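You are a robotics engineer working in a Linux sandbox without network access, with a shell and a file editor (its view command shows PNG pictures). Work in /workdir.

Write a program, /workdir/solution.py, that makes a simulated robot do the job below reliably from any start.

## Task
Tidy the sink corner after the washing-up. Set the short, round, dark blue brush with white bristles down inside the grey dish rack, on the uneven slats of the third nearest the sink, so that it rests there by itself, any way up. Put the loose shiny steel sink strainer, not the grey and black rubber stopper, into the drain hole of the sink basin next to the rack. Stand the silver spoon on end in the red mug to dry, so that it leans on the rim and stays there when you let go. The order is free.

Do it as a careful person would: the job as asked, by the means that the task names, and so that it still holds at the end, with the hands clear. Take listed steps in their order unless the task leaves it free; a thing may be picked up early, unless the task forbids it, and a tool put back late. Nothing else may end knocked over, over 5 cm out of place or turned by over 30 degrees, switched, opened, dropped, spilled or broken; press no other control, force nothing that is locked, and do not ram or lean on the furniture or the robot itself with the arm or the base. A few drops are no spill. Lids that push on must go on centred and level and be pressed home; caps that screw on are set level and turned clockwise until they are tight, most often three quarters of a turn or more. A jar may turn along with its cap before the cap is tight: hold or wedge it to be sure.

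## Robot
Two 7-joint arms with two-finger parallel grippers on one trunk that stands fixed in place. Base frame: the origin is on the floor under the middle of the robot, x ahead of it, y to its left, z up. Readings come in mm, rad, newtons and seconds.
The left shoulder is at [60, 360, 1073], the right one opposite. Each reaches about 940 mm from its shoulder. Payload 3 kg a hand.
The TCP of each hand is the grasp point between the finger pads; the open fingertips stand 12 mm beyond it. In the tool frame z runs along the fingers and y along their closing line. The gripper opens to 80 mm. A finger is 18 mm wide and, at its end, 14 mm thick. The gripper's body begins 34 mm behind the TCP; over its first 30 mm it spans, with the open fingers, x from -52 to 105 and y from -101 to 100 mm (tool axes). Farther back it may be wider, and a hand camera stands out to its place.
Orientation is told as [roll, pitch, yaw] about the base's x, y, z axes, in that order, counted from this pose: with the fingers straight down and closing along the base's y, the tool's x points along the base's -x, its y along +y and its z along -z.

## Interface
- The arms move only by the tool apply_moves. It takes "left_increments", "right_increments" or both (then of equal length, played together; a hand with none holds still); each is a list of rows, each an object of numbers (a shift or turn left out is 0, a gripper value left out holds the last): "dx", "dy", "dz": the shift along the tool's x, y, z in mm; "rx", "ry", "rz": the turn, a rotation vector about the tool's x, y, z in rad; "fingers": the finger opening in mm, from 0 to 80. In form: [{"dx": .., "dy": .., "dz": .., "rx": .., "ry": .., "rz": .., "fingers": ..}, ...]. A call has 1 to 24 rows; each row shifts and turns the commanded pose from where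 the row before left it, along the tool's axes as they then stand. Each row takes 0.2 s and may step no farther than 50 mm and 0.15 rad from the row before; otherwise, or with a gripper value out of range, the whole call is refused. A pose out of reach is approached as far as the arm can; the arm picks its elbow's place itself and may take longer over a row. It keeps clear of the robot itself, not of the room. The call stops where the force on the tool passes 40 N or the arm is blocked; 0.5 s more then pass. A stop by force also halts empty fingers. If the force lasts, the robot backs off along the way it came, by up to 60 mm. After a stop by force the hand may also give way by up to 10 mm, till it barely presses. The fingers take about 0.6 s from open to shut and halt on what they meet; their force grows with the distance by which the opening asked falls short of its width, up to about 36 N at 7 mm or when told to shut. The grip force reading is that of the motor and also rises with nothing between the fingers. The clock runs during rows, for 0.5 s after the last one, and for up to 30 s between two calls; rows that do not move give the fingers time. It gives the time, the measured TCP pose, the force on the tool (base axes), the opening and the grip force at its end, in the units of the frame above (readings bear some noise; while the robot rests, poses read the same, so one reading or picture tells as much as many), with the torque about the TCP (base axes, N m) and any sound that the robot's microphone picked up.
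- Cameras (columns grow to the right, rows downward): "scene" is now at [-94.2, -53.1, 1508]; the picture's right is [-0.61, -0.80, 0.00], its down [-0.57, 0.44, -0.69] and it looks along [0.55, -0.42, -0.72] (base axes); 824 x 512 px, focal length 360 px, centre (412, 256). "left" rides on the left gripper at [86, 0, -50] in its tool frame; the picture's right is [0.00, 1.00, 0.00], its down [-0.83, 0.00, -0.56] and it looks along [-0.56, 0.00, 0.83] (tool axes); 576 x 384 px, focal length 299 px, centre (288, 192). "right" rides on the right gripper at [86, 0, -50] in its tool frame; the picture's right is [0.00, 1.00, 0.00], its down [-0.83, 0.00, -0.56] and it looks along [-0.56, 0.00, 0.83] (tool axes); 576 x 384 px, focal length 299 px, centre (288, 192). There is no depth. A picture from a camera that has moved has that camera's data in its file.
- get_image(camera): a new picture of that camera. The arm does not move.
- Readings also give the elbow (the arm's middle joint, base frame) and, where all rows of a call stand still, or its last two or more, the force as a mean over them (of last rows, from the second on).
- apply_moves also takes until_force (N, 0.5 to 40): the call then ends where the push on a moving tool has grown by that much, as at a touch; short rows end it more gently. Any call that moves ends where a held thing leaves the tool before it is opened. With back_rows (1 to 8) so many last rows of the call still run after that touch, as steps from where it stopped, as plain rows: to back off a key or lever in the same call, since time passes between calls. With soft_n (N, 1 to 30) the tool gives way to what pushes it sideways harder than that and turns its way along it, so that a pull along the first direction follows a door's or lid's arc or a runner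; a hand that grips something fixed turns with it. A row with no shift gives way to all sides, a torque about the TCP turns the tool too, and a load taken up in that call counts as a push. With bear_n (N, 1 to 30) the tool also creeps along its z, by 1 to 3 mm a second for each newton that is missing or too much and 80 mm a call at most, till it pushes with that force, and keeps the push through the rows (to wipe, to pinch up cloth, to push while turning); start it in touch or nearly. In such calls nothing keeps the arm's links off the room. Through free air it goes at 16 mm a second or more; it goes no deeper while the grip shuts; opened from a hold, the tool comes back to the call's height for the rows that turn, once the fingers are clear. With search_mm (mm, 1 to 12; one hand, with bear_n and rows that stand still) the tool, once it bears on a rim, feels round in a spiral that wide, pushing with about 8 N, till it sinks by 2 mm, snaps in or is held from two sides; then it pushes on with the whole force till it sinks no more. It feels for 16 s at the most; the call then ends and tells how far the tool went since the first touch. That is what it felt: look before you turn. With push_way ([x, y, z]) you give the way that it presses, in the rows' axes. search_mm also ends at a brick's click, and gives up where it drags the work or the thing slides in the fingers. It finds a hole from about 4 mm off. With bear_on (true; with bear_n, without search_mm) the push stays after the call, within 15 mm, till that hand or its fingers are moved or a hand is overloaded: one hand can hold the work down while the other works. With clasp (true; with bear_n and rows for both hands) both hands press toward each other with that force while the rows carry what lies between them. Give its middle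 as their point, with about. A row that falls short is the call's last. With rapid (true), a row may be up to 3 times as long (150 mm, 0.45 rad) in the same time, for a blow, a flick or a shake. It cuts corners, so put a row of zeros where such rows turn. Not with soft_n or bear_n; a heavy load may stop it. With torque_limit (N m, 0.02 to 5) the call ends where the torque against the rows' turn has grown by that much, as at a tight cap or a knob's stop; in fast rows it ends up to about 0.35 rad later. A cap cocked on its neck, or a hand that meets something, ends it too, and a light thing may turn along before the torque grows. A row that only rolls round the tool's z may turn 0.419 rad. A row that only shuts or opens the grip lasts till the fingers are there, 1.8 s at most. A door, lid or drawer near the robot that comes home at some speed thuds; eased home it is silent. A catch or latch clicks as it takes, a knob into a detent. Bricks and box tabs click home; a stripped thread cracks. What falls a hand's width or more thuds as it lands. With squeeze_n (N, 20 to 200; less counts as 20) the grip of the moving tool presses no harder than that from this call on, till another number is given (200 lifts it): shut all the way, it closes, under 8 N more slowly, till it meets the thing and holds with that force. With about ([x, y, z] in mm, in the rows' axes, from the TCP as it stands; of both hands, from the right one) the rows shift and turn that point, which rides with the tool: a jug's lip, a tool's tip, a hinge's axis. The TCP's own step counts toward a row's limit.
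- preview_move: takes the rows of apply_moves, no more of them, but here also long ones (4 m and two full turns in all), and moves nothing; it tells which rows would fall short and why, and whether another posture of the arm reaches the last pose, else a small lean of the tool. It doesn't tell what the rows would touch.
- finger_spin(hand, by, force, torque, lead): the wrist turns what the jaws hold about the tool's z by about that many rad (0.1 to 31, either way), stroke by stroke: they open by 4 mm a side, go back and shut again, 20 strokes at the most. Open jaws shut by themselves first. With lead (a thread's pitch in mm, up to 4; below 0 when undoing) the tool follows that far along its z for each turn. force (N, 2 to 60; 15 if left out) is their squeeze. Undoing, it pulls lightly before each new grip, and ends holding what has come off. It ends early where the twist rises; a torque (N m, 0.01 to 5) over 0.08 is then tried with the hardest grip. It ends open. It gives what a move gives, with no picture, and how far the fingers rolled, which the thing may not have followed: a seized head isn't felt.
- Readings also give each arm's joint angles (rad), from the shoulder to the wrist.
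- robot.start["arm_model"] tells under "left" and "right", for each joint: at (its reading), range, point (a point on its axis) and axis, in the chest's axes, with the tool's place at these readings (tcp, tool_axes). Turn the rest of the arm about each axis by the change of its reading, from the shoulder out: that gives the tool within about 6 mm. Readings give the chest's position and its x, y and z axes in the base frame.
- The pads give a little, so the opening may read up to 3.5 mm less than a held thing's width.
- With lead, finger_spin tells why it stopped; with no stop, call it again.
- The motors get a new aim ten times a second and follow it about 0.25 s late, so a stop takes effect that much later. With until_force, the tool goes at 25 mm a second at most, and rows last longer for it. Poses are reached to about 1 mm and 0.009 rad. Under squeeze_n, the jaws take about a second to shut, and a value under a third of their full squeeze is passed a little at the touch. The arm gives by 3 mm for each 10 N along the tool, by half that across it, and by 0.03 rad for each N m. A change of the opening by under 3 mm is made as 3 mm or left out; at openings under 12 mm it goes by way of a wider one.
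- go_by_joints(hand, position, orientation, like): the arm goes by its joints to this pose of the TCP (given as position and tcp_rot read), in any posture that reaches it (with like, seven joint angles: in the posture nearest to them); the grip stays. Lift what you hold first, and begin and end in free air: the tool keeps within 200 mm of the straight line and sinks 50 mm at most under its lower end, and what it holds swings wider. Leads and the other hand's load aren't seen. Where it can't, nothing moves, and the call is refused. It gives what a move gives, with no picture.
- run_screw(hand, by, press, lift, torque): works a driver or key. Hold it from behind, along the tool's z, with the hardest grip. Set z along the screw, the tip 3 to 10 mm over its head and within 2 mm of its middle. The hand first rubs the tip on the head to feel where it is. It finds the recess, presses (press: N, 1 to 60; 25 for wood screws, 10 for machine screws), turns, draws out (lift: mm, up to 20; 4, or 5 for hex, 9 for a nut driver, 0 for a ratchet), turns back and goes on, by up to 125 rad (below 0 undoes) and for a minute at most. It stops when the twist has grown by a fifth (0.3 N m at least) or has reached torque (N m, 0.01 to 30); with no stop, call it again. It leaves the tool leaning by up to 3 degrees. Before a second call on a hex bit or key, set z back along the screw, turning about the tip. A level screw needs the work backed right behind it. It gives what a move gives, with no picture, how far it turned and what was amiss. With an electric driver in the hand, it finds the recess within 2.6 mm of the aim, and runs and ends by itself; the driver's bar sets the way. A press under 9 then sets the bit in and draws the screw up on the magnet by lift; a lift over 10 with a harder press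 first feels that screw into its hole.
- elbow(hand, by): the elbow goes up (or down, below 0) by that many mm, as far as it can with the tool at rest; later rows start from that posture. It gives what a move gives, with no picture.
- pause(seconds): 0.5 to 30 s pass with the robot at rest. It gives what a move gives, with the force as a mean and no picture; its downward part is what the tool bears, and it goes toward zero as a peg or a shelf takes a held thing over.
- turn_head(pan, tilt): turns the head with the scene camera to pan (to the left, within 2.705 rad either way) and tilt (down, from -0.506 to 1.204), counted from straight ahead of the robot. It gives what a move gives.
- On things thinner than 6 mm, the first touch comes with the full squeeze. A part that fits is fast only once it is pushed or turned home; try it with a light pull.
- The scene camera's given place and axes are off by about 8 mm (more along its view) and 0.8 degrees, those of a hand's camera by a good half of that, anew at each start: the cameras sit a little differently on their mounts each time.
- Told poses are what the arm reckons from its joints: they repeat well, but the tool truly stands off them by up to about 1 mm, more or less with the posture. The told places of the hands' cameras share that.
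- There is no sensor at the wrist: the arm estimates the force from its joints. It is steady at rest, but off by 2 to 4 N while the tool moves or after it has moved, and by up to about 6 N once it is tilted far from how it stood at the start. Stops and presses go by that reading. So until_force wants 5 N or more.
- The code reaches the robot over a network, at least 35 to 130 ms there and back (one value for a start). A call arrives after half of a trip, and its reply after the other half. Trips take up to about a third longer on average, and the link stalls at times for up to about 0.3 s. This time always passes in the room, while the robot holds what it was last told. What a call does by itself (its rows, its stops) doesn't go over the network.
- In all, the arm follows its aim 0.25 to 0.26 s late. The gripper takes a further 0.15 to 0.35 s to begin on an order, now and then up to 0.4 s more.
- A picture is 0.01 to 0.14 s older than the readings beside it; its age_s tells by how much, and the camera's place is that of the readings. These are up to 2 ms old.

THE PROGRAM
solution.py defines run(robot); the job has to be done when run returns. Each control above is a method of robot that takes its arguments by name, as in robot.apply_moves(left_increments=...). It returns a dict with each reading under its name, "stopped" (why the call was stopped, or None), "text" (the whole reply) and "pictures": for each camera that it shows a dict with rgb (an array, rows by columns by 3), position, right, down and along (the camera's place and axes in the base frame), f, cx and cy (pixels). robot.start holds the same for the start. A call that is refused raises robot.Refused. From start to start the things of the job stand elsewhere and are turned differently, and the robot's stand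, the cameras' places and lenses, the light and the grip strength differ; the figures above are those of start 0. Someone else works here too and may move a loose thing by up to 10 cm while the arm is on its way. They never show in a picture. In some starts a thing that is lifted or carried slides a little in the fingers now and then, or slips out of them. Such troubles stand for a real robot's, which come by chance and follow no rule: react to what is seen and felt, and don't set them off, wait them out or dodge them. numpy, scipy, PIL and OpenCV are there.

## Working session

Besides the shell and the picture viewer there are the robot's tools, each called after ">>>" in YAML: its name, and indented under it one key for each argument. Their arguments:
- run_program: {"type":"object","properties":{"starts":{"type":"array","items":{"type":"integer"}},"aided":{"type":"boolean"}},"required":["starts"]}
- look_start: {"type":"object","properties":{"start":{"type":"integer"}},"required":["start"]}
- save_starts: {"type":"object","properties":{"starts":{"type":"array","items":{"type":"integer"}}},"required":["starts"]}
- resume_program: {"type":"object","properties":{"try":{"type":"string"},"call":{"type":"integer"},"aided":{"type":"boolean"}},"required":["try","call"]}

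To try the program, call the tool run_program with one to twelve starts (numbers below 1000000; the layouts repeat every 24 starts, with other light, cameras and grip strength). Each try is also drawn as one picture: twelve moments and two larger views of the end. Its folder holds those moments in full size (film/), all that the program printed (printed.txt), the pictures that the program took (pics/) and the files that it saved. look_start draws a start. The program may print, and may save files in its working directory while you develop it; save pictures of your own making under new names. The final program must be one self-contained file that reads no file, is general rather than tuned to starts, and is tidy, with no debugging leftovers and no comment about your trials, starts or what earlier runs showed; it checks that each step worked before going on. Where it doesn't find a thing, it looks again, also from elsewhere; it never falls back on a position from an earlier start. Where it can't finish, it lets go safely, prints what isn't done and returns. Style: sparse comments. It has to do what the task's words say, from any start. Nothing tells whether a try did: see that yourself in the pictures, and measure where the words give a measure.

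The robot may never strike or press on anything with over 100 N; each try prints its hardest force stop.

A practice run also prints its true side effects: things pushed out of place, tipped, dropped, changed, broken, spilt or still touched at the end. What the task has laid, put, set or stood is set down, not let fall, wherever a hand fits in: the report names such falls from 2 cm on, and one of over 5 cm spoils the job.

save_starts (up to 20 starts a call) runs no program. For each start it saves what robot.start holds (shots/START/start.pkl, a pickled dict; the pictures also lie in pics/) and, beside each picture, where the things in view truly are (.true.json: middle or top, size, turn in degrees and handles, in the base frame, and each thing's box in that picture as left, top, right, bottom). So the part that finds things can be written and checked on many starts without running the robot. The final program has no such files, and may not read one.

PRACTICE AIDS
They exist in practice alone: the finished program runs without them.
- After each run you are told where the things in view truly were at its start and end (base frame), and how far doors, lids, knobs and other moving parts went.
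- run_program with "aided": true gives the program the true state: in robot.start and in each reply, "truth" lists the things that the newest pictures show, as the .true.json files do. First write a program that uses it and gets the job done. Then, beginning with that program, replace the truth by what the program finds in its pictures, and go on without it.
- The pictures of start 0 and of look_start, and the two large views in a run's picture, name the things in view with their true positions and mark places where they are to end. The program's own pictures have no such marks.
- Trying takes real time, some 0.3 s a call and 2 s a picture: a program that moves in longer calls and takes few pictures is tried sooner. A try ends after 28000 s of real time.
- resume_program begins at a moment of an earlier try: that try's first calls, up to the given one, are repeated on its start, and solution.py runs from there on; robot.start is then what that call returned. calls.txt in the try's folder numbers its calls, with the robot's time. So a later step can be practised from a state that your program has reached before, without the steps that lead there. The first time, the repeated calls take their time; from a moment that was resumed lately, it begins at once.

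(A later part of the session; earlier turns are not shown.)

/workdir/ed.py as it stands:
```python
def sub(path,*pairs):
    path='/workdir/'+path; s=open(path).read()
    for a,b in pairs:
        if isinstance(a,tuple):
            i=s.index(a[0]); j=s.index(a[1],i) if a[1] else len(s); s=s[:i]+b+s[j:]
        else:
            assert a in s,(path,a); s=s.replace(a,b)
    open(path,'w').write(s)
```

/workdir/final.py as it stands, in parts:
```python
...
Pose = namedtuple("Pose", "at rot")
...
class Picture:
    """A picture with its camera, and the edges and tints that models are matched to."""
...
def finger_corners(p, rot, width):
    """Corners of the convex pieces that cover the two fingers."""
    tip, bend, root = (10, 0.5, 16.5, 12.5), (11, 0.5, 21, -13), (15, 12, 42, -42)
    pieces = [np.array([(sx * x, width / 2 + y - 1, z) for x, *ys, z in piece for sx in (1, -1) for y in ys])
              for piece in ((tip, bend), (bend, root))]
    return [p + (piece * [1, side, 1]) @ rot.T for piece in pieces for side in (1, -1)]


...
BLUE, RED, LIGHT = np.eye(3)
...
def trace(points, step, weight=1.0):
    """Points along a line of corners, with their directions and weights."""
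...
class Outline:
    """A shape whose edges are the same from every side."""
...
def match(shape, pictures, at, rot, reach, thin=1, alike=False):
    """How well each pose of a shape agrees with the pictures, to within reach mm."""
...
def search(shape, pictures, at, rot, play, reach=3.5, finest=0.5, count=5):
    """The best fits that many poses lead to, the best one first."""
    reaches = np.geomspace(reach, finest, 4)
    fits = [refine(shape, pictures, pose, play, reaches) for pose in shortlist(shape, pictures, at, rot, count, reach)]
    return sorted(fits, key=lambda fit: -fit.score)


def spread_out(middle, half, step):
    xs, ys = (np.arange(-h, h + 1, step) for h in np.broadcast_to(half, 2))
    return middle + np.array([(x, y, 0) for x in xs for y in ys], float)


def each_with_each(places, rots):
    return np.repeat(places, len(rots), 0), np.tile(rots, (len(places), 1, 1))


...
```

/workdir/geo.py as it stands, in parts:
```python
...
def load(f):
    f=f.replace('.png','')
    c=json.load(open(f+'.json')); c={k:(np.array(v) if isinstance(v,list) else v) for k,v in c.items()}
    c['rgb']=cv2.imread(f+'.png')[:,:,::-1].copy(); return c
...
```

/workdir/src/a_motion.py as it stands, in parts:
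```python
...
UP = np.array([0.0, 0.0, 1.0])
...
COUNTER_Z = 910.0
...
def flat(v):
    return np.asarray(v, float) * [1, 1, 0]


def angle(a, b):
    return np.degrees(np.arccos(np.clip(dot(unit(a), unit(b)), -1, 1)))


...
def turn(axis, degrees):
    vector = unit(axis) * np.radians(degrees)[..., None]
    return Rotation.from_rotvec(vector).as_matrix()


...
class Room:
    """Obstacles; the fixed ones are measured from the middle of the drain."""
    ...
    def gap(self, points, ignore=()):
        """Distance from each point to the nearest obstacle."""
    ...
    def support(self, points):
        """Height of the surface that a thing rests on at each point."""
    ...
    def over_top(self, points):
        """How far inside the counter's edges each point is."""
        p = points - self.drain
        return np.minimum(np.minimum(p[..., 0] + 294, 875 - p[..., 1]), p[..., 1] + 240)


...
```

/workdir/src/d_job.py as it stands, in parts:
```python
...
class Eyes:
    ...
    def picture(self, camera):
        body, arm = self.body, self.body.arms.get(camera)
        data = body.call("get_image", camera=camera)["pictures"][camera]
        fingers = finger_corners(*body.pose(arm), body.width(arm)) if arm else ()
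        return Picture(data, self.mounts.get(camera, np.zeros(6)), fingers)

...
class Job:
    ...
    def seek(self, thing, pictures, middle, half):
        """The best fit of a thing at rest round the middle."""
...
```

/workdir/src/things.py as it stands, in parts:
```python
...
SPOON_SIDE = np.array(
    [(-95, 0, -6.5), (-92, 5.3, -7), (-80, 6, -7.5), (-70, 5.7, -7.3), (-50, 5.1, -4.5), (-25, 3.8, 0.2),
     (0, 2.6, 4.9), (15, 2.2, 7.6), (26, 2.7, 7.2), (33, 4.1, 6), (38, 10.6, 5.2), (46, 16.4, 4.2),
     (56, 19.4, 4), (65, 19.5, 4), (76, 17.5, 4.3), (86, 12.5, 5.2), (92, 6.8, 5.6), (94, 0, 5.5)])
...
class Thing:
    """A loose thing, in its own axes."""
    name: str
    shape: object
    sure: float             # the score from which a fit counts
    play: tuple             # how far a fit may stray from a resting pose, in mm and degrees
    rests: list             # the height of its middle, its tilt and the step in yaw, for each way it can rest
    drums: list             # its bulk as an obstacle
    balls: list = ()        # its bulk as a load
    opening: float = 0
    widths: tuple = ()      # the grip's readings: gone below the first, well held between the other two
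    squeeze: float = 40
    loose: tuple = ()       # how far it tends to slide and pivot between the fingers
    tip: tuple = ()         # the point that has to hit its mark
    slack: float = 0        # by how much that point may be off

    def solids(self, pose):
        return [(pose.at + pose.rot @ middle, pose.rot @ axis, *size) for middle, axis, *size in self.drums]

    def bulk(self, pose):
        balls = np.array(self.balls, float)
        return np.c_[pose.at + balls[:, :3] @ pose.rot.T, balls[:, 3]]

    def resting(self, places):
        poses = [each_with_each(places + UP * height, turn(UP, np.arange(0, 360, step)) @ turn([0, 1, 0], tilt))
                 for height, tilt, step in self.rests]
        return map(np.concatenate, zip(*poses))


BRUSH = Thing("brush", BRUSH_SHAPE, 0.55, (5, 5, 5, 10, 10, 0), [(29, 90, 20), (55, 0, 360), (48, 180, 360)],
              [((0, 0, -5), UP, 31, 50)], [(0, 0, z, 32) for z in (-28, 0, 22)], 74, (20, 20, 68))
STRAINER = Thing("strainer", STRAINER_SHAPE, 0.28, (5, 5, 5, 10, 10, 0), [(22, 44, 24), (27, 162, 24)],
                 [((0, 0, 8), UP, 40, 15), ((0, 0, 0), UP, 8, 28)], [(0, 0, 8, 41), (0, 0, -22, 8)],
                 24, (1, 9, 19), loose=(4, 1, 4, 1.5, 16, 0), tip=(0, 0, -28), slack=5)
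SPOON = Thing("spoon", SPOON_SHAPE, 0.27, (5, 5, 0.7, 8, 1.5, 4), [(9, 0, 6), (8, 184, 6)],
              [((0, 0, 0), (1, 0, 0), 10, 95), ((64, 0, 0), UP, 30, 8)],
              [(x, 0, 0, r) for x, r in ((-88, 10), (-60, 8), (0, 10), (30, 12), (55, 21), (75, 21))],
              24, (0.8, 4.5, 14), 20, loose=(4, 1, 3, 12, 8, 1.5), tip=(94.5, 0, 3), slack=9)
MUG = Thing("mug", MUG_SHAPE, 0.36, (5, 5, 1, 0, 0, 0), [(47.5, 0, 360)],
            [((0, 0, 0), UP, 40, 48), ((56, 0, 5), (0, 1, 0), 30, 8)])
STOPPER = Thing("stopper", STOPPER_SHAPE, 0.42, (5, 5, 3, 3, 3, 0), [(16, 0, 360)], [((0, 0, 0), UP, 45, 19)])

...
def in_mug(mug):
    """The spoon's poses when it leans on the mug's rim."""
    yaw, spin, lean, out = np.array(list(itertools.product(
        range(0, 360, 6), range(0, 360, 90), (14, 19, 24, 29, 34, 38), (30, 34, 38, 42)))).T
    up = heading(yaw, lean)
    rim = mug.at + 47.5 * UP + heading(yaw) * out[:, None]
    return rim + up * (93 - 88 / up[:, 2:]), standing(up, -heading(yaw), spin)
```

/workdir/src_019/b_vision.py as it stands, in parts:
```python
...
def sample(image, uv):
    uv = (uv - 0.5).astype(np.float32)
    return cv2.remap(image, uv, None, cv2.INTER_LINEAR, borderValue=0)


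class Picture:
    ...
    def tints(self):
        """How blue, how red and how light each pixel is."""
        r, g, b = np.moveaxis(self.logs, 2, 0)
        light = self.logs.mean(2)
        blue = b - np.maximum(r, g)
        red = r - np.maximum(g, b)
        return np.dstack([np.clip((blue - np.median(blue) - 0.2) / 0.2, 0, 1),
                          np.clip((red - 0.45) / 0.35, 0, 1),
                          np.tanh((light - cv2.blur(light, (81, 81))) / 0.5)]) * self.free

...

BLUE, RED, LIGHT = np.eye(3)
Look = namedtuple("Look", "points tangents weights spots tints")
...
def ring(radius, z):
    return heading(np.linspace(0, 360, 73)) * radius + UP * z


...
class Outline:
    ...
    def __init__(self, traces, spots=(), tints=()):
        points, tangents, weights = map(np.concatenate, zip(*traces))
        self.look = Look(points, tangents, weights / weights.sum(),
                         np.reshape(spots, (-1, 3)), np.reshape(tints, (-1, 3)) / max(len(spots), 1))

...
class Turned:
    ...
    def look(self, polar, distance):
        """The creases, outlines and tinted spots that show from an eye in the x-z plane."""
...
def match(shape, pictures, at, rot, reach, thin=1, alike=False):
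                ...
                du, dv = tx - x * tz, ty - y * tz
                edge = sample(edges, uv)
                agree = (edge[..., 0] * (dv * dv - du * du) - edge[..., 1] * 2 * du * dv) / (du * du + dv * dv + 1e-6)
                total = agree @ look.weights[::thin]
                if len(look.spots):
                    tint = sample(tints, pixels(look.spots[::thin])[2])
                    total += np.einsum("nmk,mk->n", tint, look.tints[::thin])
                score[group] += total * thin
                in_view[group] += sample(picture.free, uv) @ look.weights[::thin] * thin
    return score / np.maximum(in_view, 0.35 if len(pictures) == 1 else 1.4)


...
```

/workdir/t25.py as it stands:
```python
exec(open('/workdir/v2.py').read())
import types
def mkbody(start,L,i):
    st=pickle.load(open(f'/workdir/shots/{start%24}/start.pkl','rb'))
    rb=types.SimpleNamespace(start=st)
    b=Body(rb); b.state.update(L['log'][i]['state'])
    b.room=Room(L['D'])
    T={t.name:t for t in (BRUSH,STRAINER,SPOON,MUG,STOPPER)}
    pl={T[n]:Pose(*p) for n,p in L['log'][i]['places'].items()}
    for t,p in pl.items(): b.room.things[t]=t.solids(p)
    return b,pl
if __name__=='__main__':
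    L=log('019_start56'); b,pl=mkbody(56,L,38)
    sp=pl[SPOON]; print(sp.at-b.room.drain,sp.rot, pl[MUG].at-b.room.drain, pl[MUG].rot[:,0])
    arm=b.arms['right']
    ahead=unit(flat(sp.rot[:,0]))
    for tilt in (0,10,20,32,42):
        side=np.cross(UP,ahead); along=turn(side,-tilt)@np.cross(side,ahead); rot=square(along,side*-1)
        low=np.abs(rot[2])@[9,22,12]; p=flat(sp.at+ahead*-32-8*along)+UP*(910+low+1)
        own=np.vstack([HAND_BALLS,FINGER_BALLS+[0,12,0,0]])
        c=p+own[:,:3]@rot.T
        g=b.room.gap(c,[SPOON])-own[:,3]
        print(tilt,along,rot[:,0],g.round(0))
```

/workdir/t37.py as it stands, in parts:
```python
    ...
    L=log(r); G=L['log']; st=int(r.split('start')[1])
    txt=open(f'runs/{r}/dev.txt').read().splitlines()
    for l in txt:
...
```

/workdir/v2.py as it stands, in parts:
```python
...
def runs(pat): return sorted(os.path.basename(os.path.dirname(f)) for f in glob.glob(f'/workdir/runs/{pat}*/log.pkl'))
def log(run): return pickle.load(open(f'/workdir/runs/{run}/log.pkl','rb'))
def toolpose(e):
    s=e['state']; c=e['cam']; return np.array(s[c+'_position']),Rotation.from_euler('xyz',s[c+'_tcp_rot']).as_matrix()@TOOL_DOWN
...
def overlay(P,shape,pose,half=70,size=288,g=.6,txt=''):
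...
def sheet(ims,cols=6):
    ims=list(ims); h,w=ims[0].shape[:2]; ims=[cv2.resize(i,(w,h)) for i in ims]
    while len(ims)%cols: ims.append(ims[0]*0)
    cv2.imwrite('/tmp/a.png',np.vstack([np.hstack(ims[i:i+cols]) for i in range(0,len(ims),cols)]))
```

```bash
cd /workdir && cat > /tmp/e.py <<'E'
import sys; sys.path.insert(0,'/workdir')
from ed import sub
sub('src/things.py',
 ("its middle, its tilt and the step in yaw, for each way it can rest","its middle, its roll, its pitch and a step in yaw, for each way to rest"),
 ('''        poses = [each_with_each(places + UP * height, turn(UP, np.arange(0, 360, step)) @ turn([0, 1, 0], tilt))
                 for height, tilt, step in self.rests]
''','''        poses = [each_with_each(places + UP * height,
                                turn(UP, np.arange(0, 360, step)) @ turn([0, 1, 0], pitch) @ turn([1, 0, 0], roll))
                 for height, roll, pitch, step in self.rests]
'''),
 ("[(29, 90, 20), (55, 0, 360), (48, 180, 360)],\n              [","\n              [(29, 0, 90, 20), (55, 0, 0, 360), (48, 0, 180, 360)],\n              ["),
 ("0), \n","0),\n"),
 ("[(22, 44, 24), (27, 162, 24)]","[(22, 0, 44, 24), (27, 0, 162, 24)]"),
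 (" [(9, 0, 6), (8, 184, 6)],\n","\n              [(9, 0, 0, 6), (9, 15, 0, 6), (9, -15, 0, 6), (9, 180, 2, 6)],\n"),
 ("[(47.5, 0, 360)]","[(47.5, 0, 0, 360)]"),
 ("[(16, 0, 360)], ","[(16, 0, 0, 360)],\n                "))
E
python /tmp/e.py; cat > t38.py <<'E'
exec(open('t25.py').read().split("if __name__")[0])
S=pickle.load(open('/tmp/spoonsets.pkl','rb'))
def shape(bowl,dark,bdark,side,wide=1):
    sd=SPOON_SIDE.copy(); sd[:9,1]*=wide
    mid=np.array([(x,0,np.interp(x,sd[:,0],sd[:,2])) for x in range(-84,24,6)])
    bw=np.array([(x,y,0) for x in (46,54,62,70,78) for y in (-7,0,7)])
    spots=np.vstack([mid,bw,mid+[0,11,0],mid-[0,11,0]]); n=len(spots)
    tints=[-LIGHT*dark*n/len(mid)]*len(mid)+[-LIGHT*bdark*n/len(bw)]*len(bw)+[LIGHT*side*n/len(mid)/2]*(2*len(mid))
    return Outline([trace(part*[1,s,1],4,w) for s in (1,-1) for part,w in ((sd[:9],1),(sd[8:],bowl))],spots,tints)
def run(sh):
    SPOON.shape=sh; out=[]
    for s in S:
        j=Job.__new__(Job); j.room=Room(s['D']); j.places={}; j.spoon_tried=False
        j.room.things[MUG]=MUG.solids(Pose(*s['places']['mug']))
        P=[Picture(*p) for p in s['P']]; t=s['t']; C=np.array(t['centre'])
        pos=np.linalg.norm(s['tgt']-C)<170
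        if pos and t['tilt']<5 and s['r'][:3]!='029' : continue
        if not pos and np.linalg.norm(s['tgt']-C)<250: continue
        f=j.seek(SPOON,P,s['tgt'],114)
        out.append((pos,t['tilt'],f.score,np.linalg.norm(f.at-C),angle(f.rot[:,2],UP),s['r'],s['idx']))
    return out
def show(o):
    for name,sel in (('flat',lambda x:x[0] and x[1]<5),('roll',lambda x:x[0] and 5<=x[1]<90),('down',lambda x:x[0] and x[1]>90),('neg',lambda x:not x[0])):
        v=sorted([x for x in o if sel(x)],key=lambda x:x[2]*(-1 if name=='neg' else 1))
        print('  ',name,' '.join(f"{x[2]:.2f}"+('' if name=='neg' else f"({x[3]:.0f},{x[4]:.0f})") for x in v[:12]))
if __name__=='__main__':
  for a in eval(sys.argv[1]):
    t=time.time(); o=run(shape(*a)); print(a,round(time.time()-t)); show(o); sys.stdout.flush()
E
export OMP_NUM_THREADS=1 OPENBLAS_NUM_THREADS=1; python t38.py "[(3.5,0,0,0),(3.5,.15,.15,0)]" > /tmp/o1 2>&1 & python t38.py "[(3.5,.15,.15,.15),(2,.15,.3,.15,1.1)]" > /tmp/o2 2>&1; wait; cat /tmp/o1 /tmp/o2
```

```text
(3.5, 0, 0, 0) 101
   flat 0.21(4,18) 0.24(1,5) 0.35(1,1) 0.35(2,2) 0.35(1,1) 0.36(1,1) 0.37(1,3) 0.37(1,2) 0.39(1,1) 0.41(1,2) 0.43(1,2) 0.44(1,1)
   roll 0.22(2,176) 0.22(3,177) 0.25(5,5) 0.25(9,3) 0.27(2,9) 0.29(1,17) 0.33(1,6) 0.33(1,20) 0.36(2,15) 0.37(1,18) 0.37(1,14) 0.39(2,15)
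   down 0.17(215,18) 0.20(7,6) 0.24(4,170) 0.25(2,171) 0.29(2,175) 0.30(1,171) 0.32(2,166)
   neg 0.27 0.24 0.22 0.22 0.21 0.21 0.20 0.20 0.20 0.20 0.20 0.19
(3.5, 0.15, 0.15, 0) 100
   flat 0.34(1,2) 0.38(0,2) 0.43(2,1) 0.46(1,1) 0.46(1,3) 0.47(1,2) 0.52(1,1) 0.54(1,2) 0.54(1,1) 0.56(1,3) 0.59(1,2) 0.64(0,1)
   roll 0.32(2,177) 0.33(5,8) 0.36(2,7) 0.40(1,17) 0.45(9,2) 0.47(1,20) 0.49(1,6) 0.52(2,15) 0.53(1,17) 0.55(1,14) 0.56(1,17) 0.57(1,16)
   down 0.24(165,24) 0.32(7,6) 0.42(6,170) 0.44(2,171) 0.46(2,175) 0.48(2,165) 0.49(1,172)
   neg 0.46 0.43 0.38 0.35 0.34 0.34 0.33 0.32 0.32 0.31 0.31 0.31
(3.5, 0.15, 0.15, 0.15) 101
   flat 0.34(1,2) 0.40(1,3) 0.43(1,1) 0.46(1,3) 0.47(1,1) 0.47(1,2) 0.54(1,1) 0.55(1,2) 0.55(1,2) 0.57(1,3) 0.60(1,2) 0.66(1,1)
   roll 0.33(2,177) 0.35(5,8) 0.36(2,6) 0.42(1,17) 0.44(5,5) 0.48(9,2) 0.48(1,20) 0.50(1,6) 0.50(2,15) 0.56(1,17) 0.57(1,18) 0.59(1,13)
   down 0.24(197,177) 0.32(2,169) 0.42(4,170) 0.43(2,172) 0.46(2,175) 0.47(2,166) 0.49(1,171)
   neg 0.52 0.52 0.42 0.42 0.41 0.39 0.39 0.38 0.38 0.37 0.36 0.35
(2, 0.15, 0.3, 0.15, 1.1) 99
   flat 0.42(188,38) 0.43(1,3) 0.46(1,1) 0.52(2,2) 0.52(1,2) 0.54(1,0) 0.58(1,2) 0.59(1,1) 0.60(1,2) 0.63(2,1) 0.65(136,174) 0.69(0,1)
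   roll 0.40(3,12) 0.46(137,21) 0.49(2,13) 0.51(154,152) 0.51(0,16) 0.53(14,1) 0.53(2,10) 0.56(2,15) 0.57(1,6) 0.59(2,17) 0.60(1,16) 0.62(1,18)
   down 0.31(181,14) 0.38(2,170) 0.51(2,171) 0.52(2,176) 0.53(1,166) 0.55(2,178) 0.57(1,171)
   neg 0.72 0.56 0.50 0.50 0.48 0.44 0.43 0.43 0.42 0.42 0.42 0.41
```

```bash
cd /workdir && cat > t39.py <<'E'
exec(open('t38.py').read().split("if __name__=='__main__':\n  for a")[0])
SPOON.shape=shape(*eval(sys.argv[1]))
for s in S:
    t=s['t']; C=np.array(t['centre']); pos=np.linalg.norm(s['tgt']-C)<170
    room=Room(s['D']); room.things[MUG]=MUG.solids(Pose(*s['places']['mug']))
    if pos and t['tilt']<5 and s['idx'][0]<40: continue
    P=[Picture(*p) for p in s['P']]
    places=spread_out(s['tgt'],114,6); places[:,2]=room.support(places)
    free=(room.over_top(places)>0)&(room.gap(places+25*UP)>3)&(places[:,2]==COUNTER_Z)
    if not free.any(): continue
    fits=search(SPOON.shape,P,*SPOON.resting(places[free]),SPOON.play,count=10)
    good=[f for f in fits if np.linalg.norm(f.at-C)<12]; bad=[f for f in fits if np.linalg.norm(f.at-C)>100]
    print(s['r'],s['idx'],t['tilt'],int(np.linalg.norm(s['tgt']-C)),[f"{f.score:.2f} {angle(f.rot[:,2],UP):.0f}" for f in good[:2]],[f"{f.score:.2f} {(f.at-room.drain)[:2].round()}" for f in bad[:1]])
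E
export OMP_NUM_THREADS=1 OPENBLAS_NUM_THREADS=1; python t39.py "(3.5,0,0,0)" > /tmp/o1 2>&1 & python t39.py "(2.5,.06,.06,0,1.1)" > /tmp/o2 2>&1; wait; paste /tmp/o1 <(cut -d' ' -f6- /tmp/o2) | tr -d "'" | cut -c3-
```

```text
8_start52 [42, 43] 17 70 [0.33 6, 0.27 4] [0.20 [-284.  597.]]	[0.39 6, 0.34 5] [0.24 [-283.  601.]]
8_start52 [44, 45] 17 4 [0.39 15, 0.39 15] [0.27 [-286.  599.]]	[0.42 15, 0.42 15] [0.28 [-288.  598.]]
8_start62 [42, 43] 0 4 [0.46 1, 0.46 1] [0.18 [-260.  518.]]	[0.49 1, 0.49 1] [0.17 [-260.  518.]]
9_start49 [41, 42] 0 4 [0.37 6, 0.37 4] [0.18 [-285.  592.]]	[0.45 5, 0.45 6] [0.22 [-293.  637.]]
9_start53 [44, 45] 0 47 [0.56 1, 0.56 1] [0.21 [-94. 708.]]	[0.59 1, 0.59 1] [0.26 [-290.  509.]]
9_start56 [41, 42] 14 12 [0.27 11, 0.26 8] [0.19 [-78. 519.]]	[0.30 15, 0.30 11] [0.19 [-77. 518.]]
9_start56 [43, 44] 14 16 [0.37 14, 0.36 16] [0.15 [-83. 529.]]	[0.44 15, 0.43 16] [0.19 [-79. 518.]]
9_start56 [51, 52] 177 874 [] [0.21 [-256.  309.]]	[] [0.21 [-255.  312.]]
9_start56 [53, 54] 177 874 [] [0.17 [-282.  309.]]	[] [0.19 [-61. 518.]]
9_start56 [55, 56] 177 882 [] [0.21 [-285.  294.]]	[] [0.23 [-156.  258.]]
9_start56 [57, 58] 177 963 [] [0.18 [-64. 333.]]	[] [0.15 [-91. 280.]]
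9_start56 [59, 60] 177 967 [] [0.16 [-69. 327.]]	[] [0.12 [ 72. 247.]]
9_start56 [61, 62] 177 886 [] [0.20 [-62. 704.]]	[] [0.21 [-120.  682.]]
9_start56 [63, 64] 177 934 [] [0.17 [-82. 424.]]	[] [0.15 [-82. 477.]]
9_start56 [65, 66] 177 944 [] [0.21 [-69. 444.]]	[] [0.16 [-69. 443.]]
9_start56 [89, 90] 177 874 [] [0.15 [-68. 521.]]	[] [0.20 [-62. 483.]]
9_start56 [93, 94] 177 882 [] [0.25 [-59. 265.]]	[] [0.21 [-53. 262.]]
9_start56 [97, 98] 177 907 [] [0.21 [-257.  304.]]	[] [0.21 [-259.  292.]]
9_start56 [99, 100] 177 885 [] [0.27 [-286.  735.]]	[] [0.24 [-286.  742.]]
9_start56 [104, 105] 177 941 [] [0.17 [-57. 804.]]	[] [0.22 [ 20. 712.]]
9_start56 [112, 113] 177 1028 [] [0.14 [290. 465.]]	[] [0.16 [296. 613.]]
9_start56 [114, 115] 177 947 [] [0.15 [-241.  152.]]	[] [0.25 [-296.   79.]]
9_start56 [116, 117] 177 984 [] [0.17 [-29. 705.]]	[] [0.21 [ 40. 774.]]
9_start56 [120, 121] 177 1056 [] [0.14 [181. 717.]]	[] [0.21 [296. 498.]]
9_start57 [41, 42] 17 58 [0.25 4, 0.24 4] [0.19 [-149.  686.]]	[0.43 17, 0.33 4] [0.23 [-149.  686.]]
9_start57 [43, 44] 17 59 [0.42 18, 0.23 5] [0.25 [-285.  440.]]	[0.47 18, 0.30 3] [0.25 [-106.  686.]]
9_start103 [44, 45] 14 93 [0.25 3, 0.17 168] [0.18 [-148.  678.]]	[0.34 4, 0.34 3] [0.21 [-117.  685.]]
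9_start103 [46, 47] 14 96 [0.37 14, 0.32 157] [0.17 [-120.  674.]]	[0.39 13, 0.36 10] [0.17 [-291.  481.]]
9_start103 [56, 57] 177 12 [0.24 170, 0.24 175] [0.19 [-86. 446.]]	[0.30 179, 0.24 19] [0.20 [-86. 446.]]
9_start103 [58, 59] 177 13 [0.33 165, 0.33 166] [0.21 [-85. 448.]]	[0.38 166, 0.38 166] [0.22 [-85. 448.]]
9_start103 [60, 61] 177 85 [0.25 171, 0.24 17] [0.20 [-117.  716.]]	[0.33 171, 0.29 17] [0.20 [-119.  681.]]
9_start103 [62, 63] 177 5 [0.29 172, 0.17 3] [0.18 [-115.  426.]]	[0.38 162, 0.25 4] [0.22 [-115.  427.]]
9_start103 [64, 65] 177 5 [0.20 6, 0.19 170] [0.17 [-61. 451.]]	[0.25 171, 0.25 170] [0.23 [-61. 487.]]
9_start103 [66, 67] 177 166 [] [0.17 [-171.  320.]]	[] [0.18 [-204.  338.]]
9_start103 [72, 73] 177 389 [] [0.21 [ 78. 262.]]	[] [0.18 [ 77. 262.]]
9_start103 [74, 75] 177 329 [] [0.22 [-53. 750.]]	[] [0.22 [ 42. 778.]]
9_start103 [76, 77] 177 223 [] [0.18 [-155.  687.]]	[] [0.22 [-191.  767.]]
9_start103 [78, 79] 177 222 [] [0.22 [-58. 750.]]	[] [0.25 [-192.  774.]]
9_start103 [80, 81] 177 436 [] [0.17 [-245.  154.]]	[] [0.23 [-302.  109.]]
9_start103 [84, 85] 177 671 [] [0.15 [308.  45.]]	[] [0.14 [341. -89.]]
9_start103 [86, 87] 177 14 [0.29 175, 0.16 21] [0.19 [-88. 442.]]	[0.36 174, 0.36 174] [0.17 [-114.  426.]]
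9_start104 [41, 42] 17 65 [0.29 17, 0.23 2] [0.25 [-281.  465.]]	[0.34 16, 0.30 1] [0.29 [-291.  523.]]
9_start104 [43, 44] 17 4 [0.33 20, 0.33 20] [0.22 [-80. 455.]]	[0.38 19, 0.38 19] [0.18 [-79. 459.]]
9_start108 [41, 42] 14 71 [0.39 17, 0.39 17] [0.19 [-66. 590.]]	[0.43 17, 0.43 16] [0.20 [-67. 590.]]
9_start108 [43, 44] 14 4 [0.37 18, 0.37 17] [0.21 [-293.  501.]]	[0.40 18, 0.40 17] [0.24 [-293.  547.]]
9_start109 [44, 45] 0 67 [0.20 17, 0.17 15] [0.19 [-292.  582.]]	[0.21 12, 0.20 164] [0.24 [-293.  706.]]
9_start109 [46, 47] 0 68 [0.26 2, 0.25 3] [0.22 [-95. 708.]]	[0.29 1, 0.28 1] [0.21 [-115.  682.]]
9_start109 [58, 59] 17 58 [0.22 175, 0.21 177] [0.16 [-108.  542.]]	[0.23 173, 0.22 173] [0.16 [-108.  542.]]
9_start109 [60, 61] 17 56 [0.22 7, 0.21 176] [0.21 [-250.  411.]]	[0.26 9, 0.25 177] [0.21 [-97. 541.]]
9_start110 [68, 69] 0 4 [0.44 1, 0.44 1] [0.18 [-262.  518.]]	[0.49 1, 0.49 1] [0.18 [-262.  518.]]
9_start111 [48, 49] 17 48 [0.43 15, 0.43 16] [0.14 [-115.  682.]]	[0.49 16, 0.49 15] [0.16 [-115.  682.]]
```

```bash
cd /workdir && cat > /tmp/e.py <<'E'
import sys; sys.path.insert(0,'/workdir')
from ed import sub
sub('src/b_vision.py',
 ("Look(points, tangents, weights / weights.sum(),","Look(points, tangents, weights / weights[weights > 0].sum(),"),
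 ("sample(picture.free, uv) @ look.weights[::thin] * thin","sample(picture.free, uv) @ np.maximum(look.weights[::thin], 0) * thin"))
E
python /tmp/e.py; cat > t39.py <<'E'
exec(open('t25.py').read().split("if __name__")[0])
S=pickle.load(open('/tmp/spoonsets.pkl','rb'))
def shape(bowl,dark,bdark,neg,wide=1,mask=0,ring_=0):
    global MASK; MASK=mask
    sd=SPOON_SIDE.copy(); sd[:9,1]*=wide
    mid=np.array([(x,0,np.interp(x,sd[:,0],sd[:,2])) for x in range(-84,24,6)])
    bw=np.array([(x,y,0) for x in (46,54,62,70,78) for y in (-7,0,7)])
    far=np.array([(x,y,0) for x in (-130,-115,110,125) for y in (-3,3)]+[(x,y,0) for x in (40,65,90) for y in (-30,30)]+[(x,y,0) for x in (-80,-50,-20,10) for y in (-14,14)])
    spots=np.vstack([mid,bw,far]); n=len(spots)
    tints=[-LIGHT*dark*n/len(mid)]*len(mid)+[-LIGHT*bdark*n/len(bw)]*len(bw)+[LIGHT*ring_*n/len(far)]*len(far)
    return Outline([trace(part*[1,s,1],4,w) for s in (1,-1) for part,w in ((sd[:9],1),(sd[8:],bowl),(np.array([(-150,5,-7),(-103,5,-7)]),-neg),(np.array([(102,4,3),(150,4,3)]),-neg))],spots,tints)
def test(a):
  SPOON.shape=shape(*a); pos_=[];neg_=[]
  for s in S:
    t=s['t']; C=np.array(t['centre']); pos=np.linalg.norm(s['tgt']-C)<150
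    room=Room(s['D']); mug=Pose(*s['places']['mug']); room.things[MUG]=MUG.solids(mug)
    if pos and t['tilt']<5 and s['idx'][0]<40: continue
    if not pos and s['idx'][0]%4>1 and s['r'][:3]=='019': continue
    hid=[np.vstack([mug.at+ring(41,z) for z in (-47,48)])] if MASK else []
    P=[Picture(p[0],p[1],list(p[2])+hid) for p in s['P']]
    places=spread_out(s['tgt'],114,6); places[:,2]=room.support(places)
    free=(room.over_top(places)>0)&(room.gap(places+25*UP)>3)
    if not free.any(): continue
    fits=search(SPOON.shape,P,*SPOON.resting(places[free]),SPOON.play,count=7)
    good=[f for f in fits if np.linalg.norm(f.at-C)<12]; bad=[f for f in fits if np.linalg.norm(f.at-C)>100]
    if pos: pos_.append((good[0].score,s['r'][-3:],s['idx'][0],t['tilt'],round(angle(good[0].rot[:,2],UP))) if good else (0,s['r'][-3:],s['idx'][0],0,0))
    if bad: neg_.append((bad[0].score,(bad[0].at-room.drain)[:2].round()))
  print(a); print('  pos',' '.join(f"{x[0]:.2f}[{x[1]}/{x[2]} {x[3]}>{x[4]}]" for x in sorted(pos_)[:11]))
  print('  neg',' '.join(f"{x[0]:.2f}{x[1]}" for x in sorted(neg_,key=lambda x:-x[0])[:8])); sys.stdout.flush()
if __name__=='__main__':
  for a in eval(sys.argv[1]): test(a)
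E
export OMP_NUM_THREADS=1 OPENBLAS_NUM_THREADS=1; python t39.py "[(2.5,.06,.06,1.3,1.1,1),(2.5,0,0,1.3,1.1,1),(1.5,.08,.08,1.5,1.1,1,.16)]" > /tmp/o1 2>&1 & python t39.py "[(2.5,.08,.08,1.3,1.1,1,.16),(2.5,.15,.05,1.3,1.1,1,.2),(2.5,.08,.08,2.2,1.1,1,.16)]" > /tmp/o2 2>&1; wait; cat /tmp/o1 /tmp/o2
```

```text
(2.5, 0.06, 0.06, 1.3, 1.1, 1)
  pos 0.24[109/60 17>6] 0.25[109/58 17>17] 0.25[103/64 177>171] 0.28[109/46 0>1] 0.31[t56/41 14>11] 0.31[109/44 0>2] 0.31[t57/41 17>177] 0.32[103/56 177>178] 0.33[103/60 177>177] 0.34[104/41 17>15] 0.35[103/44 14>5]
  neg 0.33[-287.  513.] 0.29[164. 394.] 0.28[-291.  527.] 0.27[-27. 701.] 0.26[-60. 696.] 0.26[-277.  606.] 0.26[100. 447.] 0.25[-293.  706.]
(2.5, 0, 0, 1.3, 1.1, 1)
  pos 0.20[109/60 17>8] 0.21[103/64 177>6] 0.21[109/44 0>18] 0.21[109/58 17>21] 0.24[103/56 177>171] 0.25[103/60 177>175] 0.25[109/46 0>0] 0.27[t56/41 14>11] 0.27[t57/41 17>4] 0.28[103/86 177>174] 0.28[103/44 14>17]
  neg 0.26[-286.  455.] 0.26[-286.  309.] 0.24[-293.  705.] 0.24[-284.  503.] 0.24[-287.  442.] 0.24[164. 394.] 0.24[282.   3.] 0.23[-52. 806.]
(1.5, 0.08, 0.08, 1.5, 1.1, 1, 0.16)
  pos 0.28[109/58 17>21] 0.28[109/46 0>2] 0.32[109/60 17>9] 0.33[t56/41 14>15] 0.36[103/64 177>174] 0.36[109/44 0>2] 0.39[104/41 17>15] 0.41[103/60 177>175] 0.41[104/43 17>19] 0.42[103/56 177>171] 0.42[103/86 177>176]
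  neg 0.43[170. 366.] 0.40[ 99. 450.] 0.38[-293.  409.] 0.37[-287.  499.] 0.33[-156.  252.] 0.33[-195.  753.] 0.32[-293.  704.] 0.31[221. 508.]
(2.5, 0.08, 0.08, 1.3, 1.1, 1, 0.16)
  pos 0.26[109/58 17>173] 0.29[109/60 17>6] 0.30[103/64 177>170] 0.32[109/46 0>1] 0.33[t56/41 14>12] 0.35[109/44 0>2] 0.36[103/60 177>178] 0.37[103/56 177>178] 0.38[104/41 17>14] 0.39[t57/41 17>4] 0.39[103/86 177>176]
  neg 0.38[-154.  260.] 0.37[170. 367.] 0.33[ 90. 451.] 0.32[ 82. 449.] 0.31[-194.  753.] 0.31[-293.  719.] 0.31[-291.  522.] 0.30[-96. 691.]
(2.5, 0.15, 0.05, 1.3, 1.1, 1, 0.2)
  pos 0.26[109/58 17>1] 0.33[103/64 177>170] 0.34[109/60 17>8] 0.35[109/46 0>0] 0.35[t56/41 14>15] 0.40[109/44 0>2] 0.41[104/41 17>15] 0.42[103/56 177>178] 0.42[103/60 177>176] 0.42[t57/41 17>4] 0.43[103/86 177>174]
  neg 0.46[175. 507.] 0.42[-154.  260.] 0.41[ 91. 453.] 0.41[170. 367.] 0.39[-287.  518.] 0.37[ 82. 449.] 0.37[-194.  753.] 0.35[197. 480.]
(2.5, 0.08, 0.08, 2.2, 1.1, 1, 0.16)
  pos 0.26[109/58 17>173] 0.30[109/46 0>3] 0.30[103/64 177>170] 0.31[109/60 17>8] 0.34[t56/41 14>14] 0.36[103/56 177>178] 0.36[109/44 0>2] 0.38[103/60 177>176] 0.39[104/41 17>16] 0.39[103/86 177>175] 0.42[103/62 177>171]
  neg 0.42[-154.  260.] 0.39[170. 367.] 0.32[180. 503.] 0.30[-291.  535.] 0.30[-27. 701.] 0.30[-106.  685.] 0.30[-277.  606.] 0.29[-293.  704.]
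```

```bash
cd /workdir && cat > t40.py <<'E'
exec(open('t39.py').read().split("if __name__=='__main__':\n  for a")[0])
SPOON.shape=shape(2.5,.06,.06,1.3,1.1,1)
ims=[]
for s in S:
    if (s['r'][-3:],s['idx'][0]) not in (('109',58),('109',60),('109',46),('t56',41),('103',64),('104',41)): continue
    P=[Picture(*p) for p in s['P']]; C=np.array(s['t']['centre'])
    f=search(SPOON.shape,P,*SPOON.resting(spread_out(flat(C)+UP*910,6,6)),SPOON.play)[0]
    for p in P: ims.append(overlay(p,SPOON.shape,f,130,400,g=.7,txt=f"{s['r']} {s['idx']} {match(SPOON.shape,[p],f.at[None],f.rot[None],.5)[0]:.2f}"))
sheet(ims,4)
E
python t40.py
```

```text
(no output)
```

View /tmp/a.png

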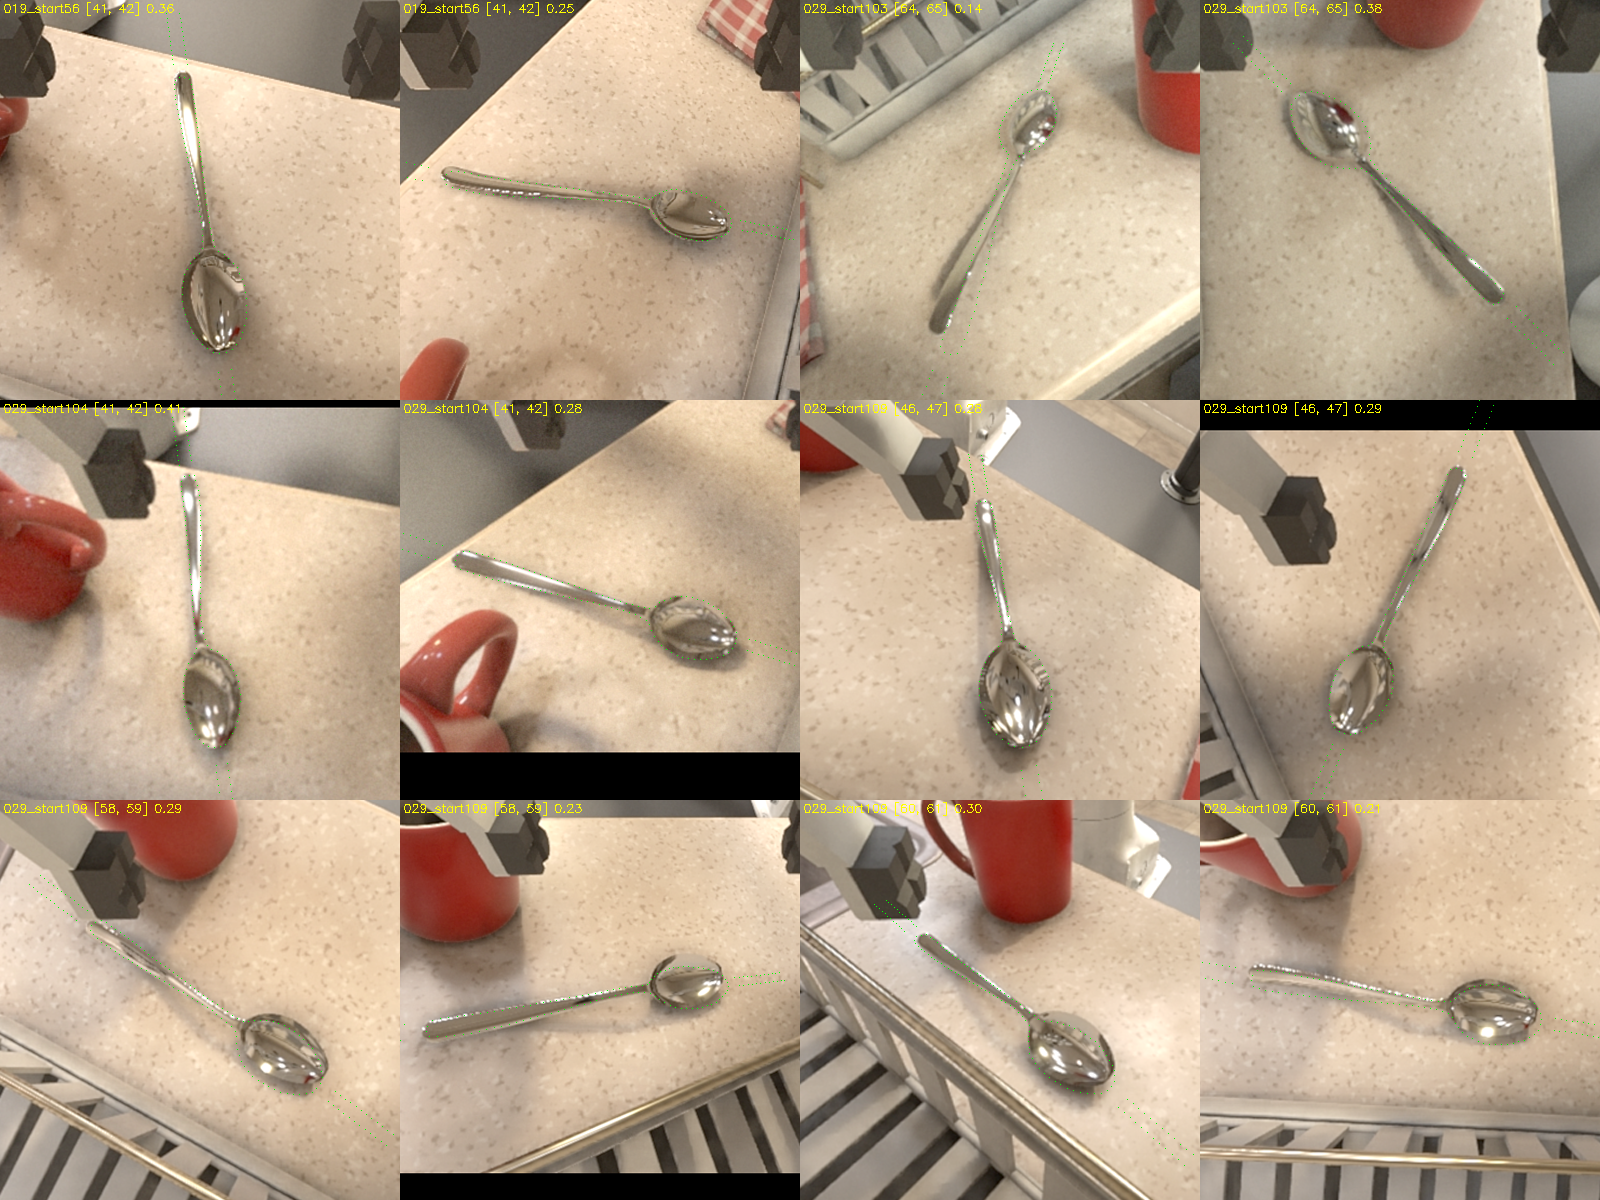

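```bash
cd /workdir && cat > /tmp/e.py <<'E'
import sys; sys.path.insert(0,'/workdir')
from ed import sub
sub('src/b_vision.py',
 ("Look(points, tangents, weights / weights[weights > 0].sum(),","Look(points, tangents, weights / weights.sum(),"),
 ("sample(picture.free, uv) @ np.maximum(look.weights[::thin], 0) * thin","sample(picture.free, uv) @ look.weights[::thin] * thin"),
 ('"""How blue, how red and how light each pixel is."""','"""How blue, how red, how light and how unlike its surroundings each pixel is."""'),
 ('''        red = r - np.maximum(g, b)
''','''        red = r - np.maximum(g, b)
        usual = cv2.medianBlur(np.uint8(self.logs * 42), 71) / np.float32(42)
        odd = cv2.dilate(np.abs(self.logs - usual).max(2), np.ones((3, 3)))
'''),
 ('''(81, 81))) / 0.5)]) * self.free''','''(81, 81))) / 0.5),
                          np.clip((odd - 0.08) / 0.2, 0, 1)]) * self.free'''),
 ("BLUE, RED, LIGHT = np.eye(3)","BLUE, RED, LIGHT, ODD = np.eye(4)"),
 ("np.reshape(tints, (-1, 3))","np.reshape(tints, (-1, 4))"))
E
python /tmp/e.py; python - <<'E'
s=open('/workdir/t39.py').read()
i=s.index('def shape'); j=s.index('def test')
s=s[:i]+'''def shape(bowl,h,b,out,wide=1.1,mask=1):
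    global MASK; MASK=mask
    sd=SPOON_SIDE.copy(); sd[:9,1]*=wide
    zz=lambda x:np.interp(x,sd[:,0],sd[:,2])
    mid=np.array([(x,0,zz(x)) for x in range(-84,24,9)])
    bw=np.array([(x,y,2) for x in (48,58,68,78) for y in (-9,0,9)])
    far=np.array([(x,y,0) for x in (40,55,70,85) for y in (-30,30)]+[(x,y,zz(x)) for x in (-80,-50,-20,10) for y in (-15,15)]+[(x,y,0) for x in (-108,106) for y in (-6,6)])
    spots=np.vstack([mid,bw,far]); n=len(spots)
    tints=[ODD*h*n/len(mid)]*len(mid)+[ODD*b*n/len(bw)]*len(bw)+[-ODD*out*n/len(far)]*len(far)
    return Outline([trace(part*[1,s,1],4,w) for s in (1,-1) for part,w in ((sd[:9],1),(sd[8:],bowl))],spots,tints)
'''+s[j:]
open('/workdir/t39.py','w').write(s)
E
export OMP_NUM_THREADS=1 OPENBLAS_NUM_THREADS=1; python t39.py "[(2.5,.15,.15,.3),(2.5,.15,.15,.45)]" > /tmp/o1 2>&1 & python t39.py "[(2.5,.25,.25,.6),(1.5,.1,.25,.5)]" > /tmp/o2 2>&1; wait; cat /tmp/o1 /tmp/o2
```

```text
(2.5, 0.15, 0.15, 0.3)
  pos 0.44[103/64 177>174] 0.46[109/58 17>19] 0.46[109/44 0>1] 0.47[103/60 177>172] 0.50[103/44 14>5] 0.50[t56/41 14>8] 0.50[109/46 0>2] 0.50[103/56 177>171] 0.51[109/60 17>13] 0.51[t52/44 17>15] 0.51[t57/41 17>4]
  neg 0.40[172. 536.] 0.39[ 77. 310.] 0.38[-293.  722.] 0.36[-112.  429.] 0.36[-286.  531.] 0.36[-196.  690.] 0.36[-224.  114.] 0.34[-290.  407.]
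(2.5, 0.15, 0.15, 0.45)
  pos 0.38[109/60 17>5] 0.41[t52/44 17>8] 0.42[103/64 177>174] 0.43[109/58 17>18] 0.44[103/60 177>171] 0.46[109/44 0>2] 0.47[103/56 177>173] 0.48[103/44 14>5] 0.48[t57/41 17>3] 0.49[t56/41 14>7] 0.50[109/46 0>1]
  neg 0.36[172. 536.] 0.35[-112.  429.] 0.34[-193.  715.] 0.33[ 73. 310.] 0.33[-286.  531.] 0.33[-74. 423.] 0.32[-224.  114.] 0.31[-282.  600.]
(2.5, 0.25, 0.25, 0.6)
  pos 0.52[t52/44 17>7] 0.52[103/64 177>168] 0.56[109/60 17>3] 0.61[109/58 17>20] 0.63[103/44 14>2] 0.64[109/44 0>2] 0.65[103/60 177>177] 0.65[103/56 177>170] 0.65[t56/41 14>8] 0.66[109/46 0>4] 0.66[t57/41 17>4]
  neg 0.53[172. 536.] 0.49[-105.  682.] 0.49[-195.  708.] 0.48[235. 359.] 0.47[-113.  429.] 0.46[-296.  613.] 0.45[-74. 423.] 0.44[-224.  115.]
(1.5, 0.1, 0.25, 0.5)
  pos 0.43[109/60 17>5] 0.46[t52/44 17>8] 0.48[109/58 17>19] 0.50[103/64 177>174] 0.50[109/44 0>1] 0.51[t56/41 14>8] 0.51[103/44 14>17] 0.51[109/46 0>3] 0.53[103/56 177>177] 0.53[t57/41 17>5] 0.54[103/60 177>177]
  neg 0.43[-260.  516.] 0.43[-129.  423.] 0.42[172. 534.] 0.41[-294.  535.] 0.41[-113.  428.] 0.40[-74. 424.] 0.39[-66. 595.] 0.39[-93. 624.]
```

```bash
cd /workdir && cat > t41.py <<'E'
exec(open('t25.py').read().split("if __name__")[0])
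sets=[]
for r in runs('018')+runs('019')+runs('029'):
    L=log(r); G=L['log']
    for l in open(f'runs/{r}/dev.txt').read().splitlines():
        if ' seek mug ' in l:
            idx=eval(l[l.index('['):l.index(']')+1])
            if len(idx)!=2: continue
            t=G[idx[-1]]['known'].get('spoon')
            if sum(s['r']==r and (s['t']['centre'][2]>980)==(t['centre'][2]>980) for s in sets)>0: continue
            sets.append(dict(r=r,idx=idx,t=t,D=L['D'],places=G[idx[0]]['places'],P=[(({k:(np.array(v) if isinstance(v,list) else v) for k,v in G[i]['pic'].items()}),[x['mount'] for x in G if x['cam']==G[i]['cam']][-1],finger_corners(*toolpose(G[i]),80)) for i in idx]))
pickle.dump(sets,open('/tmp/mugsets.pkl','wb')); print(len(sets))
E
python t41.py; cat > t42.py <<'E'
exec(open('t39.py').read().split("def test")[0])
S=pickle.load(open('/tmp/mugsets.pkl','rb'))
def deep(bowl,h,out,wide=1.1,upto=-10):
    sd=SPOON_SIDE.copy(); sd[:9,1]*=wide
    zz=lambda x:np.interp(x,sd[:,0],sd[:,2])
    mid=np.array([(x,0,zz(x)) for x in range(-84,upto,7)])
    far=np.array([(x,y,zz(x)) for x in range(-84,upto,14) for y in (-15,15)]+[(-108,0,-7),(-114,0,-7)])
    spots=np.vstack([mid,far]); n=len(spots)
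    tints=[ODD*h*n/len(mid)]*len(mid)+[-ODD*out*n/len(far)]*len(far)
    return Outline([trace(part*[1,s,1],4,w) for s in (1,-1) for part,w in ((sd[:9],1),(sd[8:],bowl))],spots,tints)
for a in eval(sys.argv[1]):
    sh=deep(*a); pos=[];neg=[]
    for s in S:
        P=[Picture(*p) for p in s['P']]; C=np.array(s['t']['centre'])
        f=search(sh,P,*in_mug(Pose(*s['places']['mug'])),(3,3,3,20,5,5),2.5,.7,8)[0]
        (pos if C[2]>980 else neg).append((f.score,np.linalg.norm(f.at-C),s['r'][-3:]))
    print(a,'\n  pos',' '.join(f"{x[0]:.2f}({x[1]:.0f} {x[2]})" for x in sorted(pos)[:9]),'\n  neg',' '.join(f"{x[0]:.2f}" for x in sorted(neg)[::-1][:9])); sys.stdout.flush()
E
export OMP_NUM_THREADS=1 OPENBLAS_NUM_THREADS=1; python t42.py "[(.7,0,0,1),(.7,.15,0)]" > /tmp/o1 2>&1 & python t42.py "[(.7,.2,.15),(.3,.2,.1)]" > /tmp/o2 2>&1; wait; cat /tmp/o1 /tmp/o2
```

```text
47
(0.7, 0, 0, 1) 
  pos 0.21(7 t52) 0.27(5 t62) 0.32(4 105) 0.33(1 100) 0.33(2 t58) 0.34(2 t53) 0.34(0 107) 0.34(2 t48) 0.36(1 110) 
  neg 0.30 0.25 0.24 0.22 0.21 0.21 0.21 0.21 0.21
(0.7, 0.15, 0) 
  pos 0.38(4 t62) 0.39(30 t52) 0.43(1 107) 0.43(1 100) 0.45(4 105) 0.46(1 102) 0.46(2 110) 0.46(1 t50) 0.47(3 t48) 
  neg 0.42 0.40 0.37 0.36 0.36 0.35 0.35 0.34 0.33
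(0.7, 0.2, 0.15) 
  pos 0.38(1 100) 0.39(3 t52) 0.40(1 107) 0.40(6 105) 0.41(5 t62) 0.43(3 t52) 0.43(1 110) 0.44(3 108) 0.45(1 102) 
  neg 0.35 0.35 0.33 0.31 0.31 0.30 0.30 0.29 0.29
(0.3, 0.2, 0.1) 
  pos 0.39(13 t52) 0.41(1 100) 0.42(1 107) 0.44(8 t62) 0.46(3 t52) 0.46(2 111) 0.46(5 105) 0.46(1 110) 0.47(2 t50) 
  neg 0.45 0.41 0.40 0.39 0.38 0.35 0.35 0.35 0.34
```

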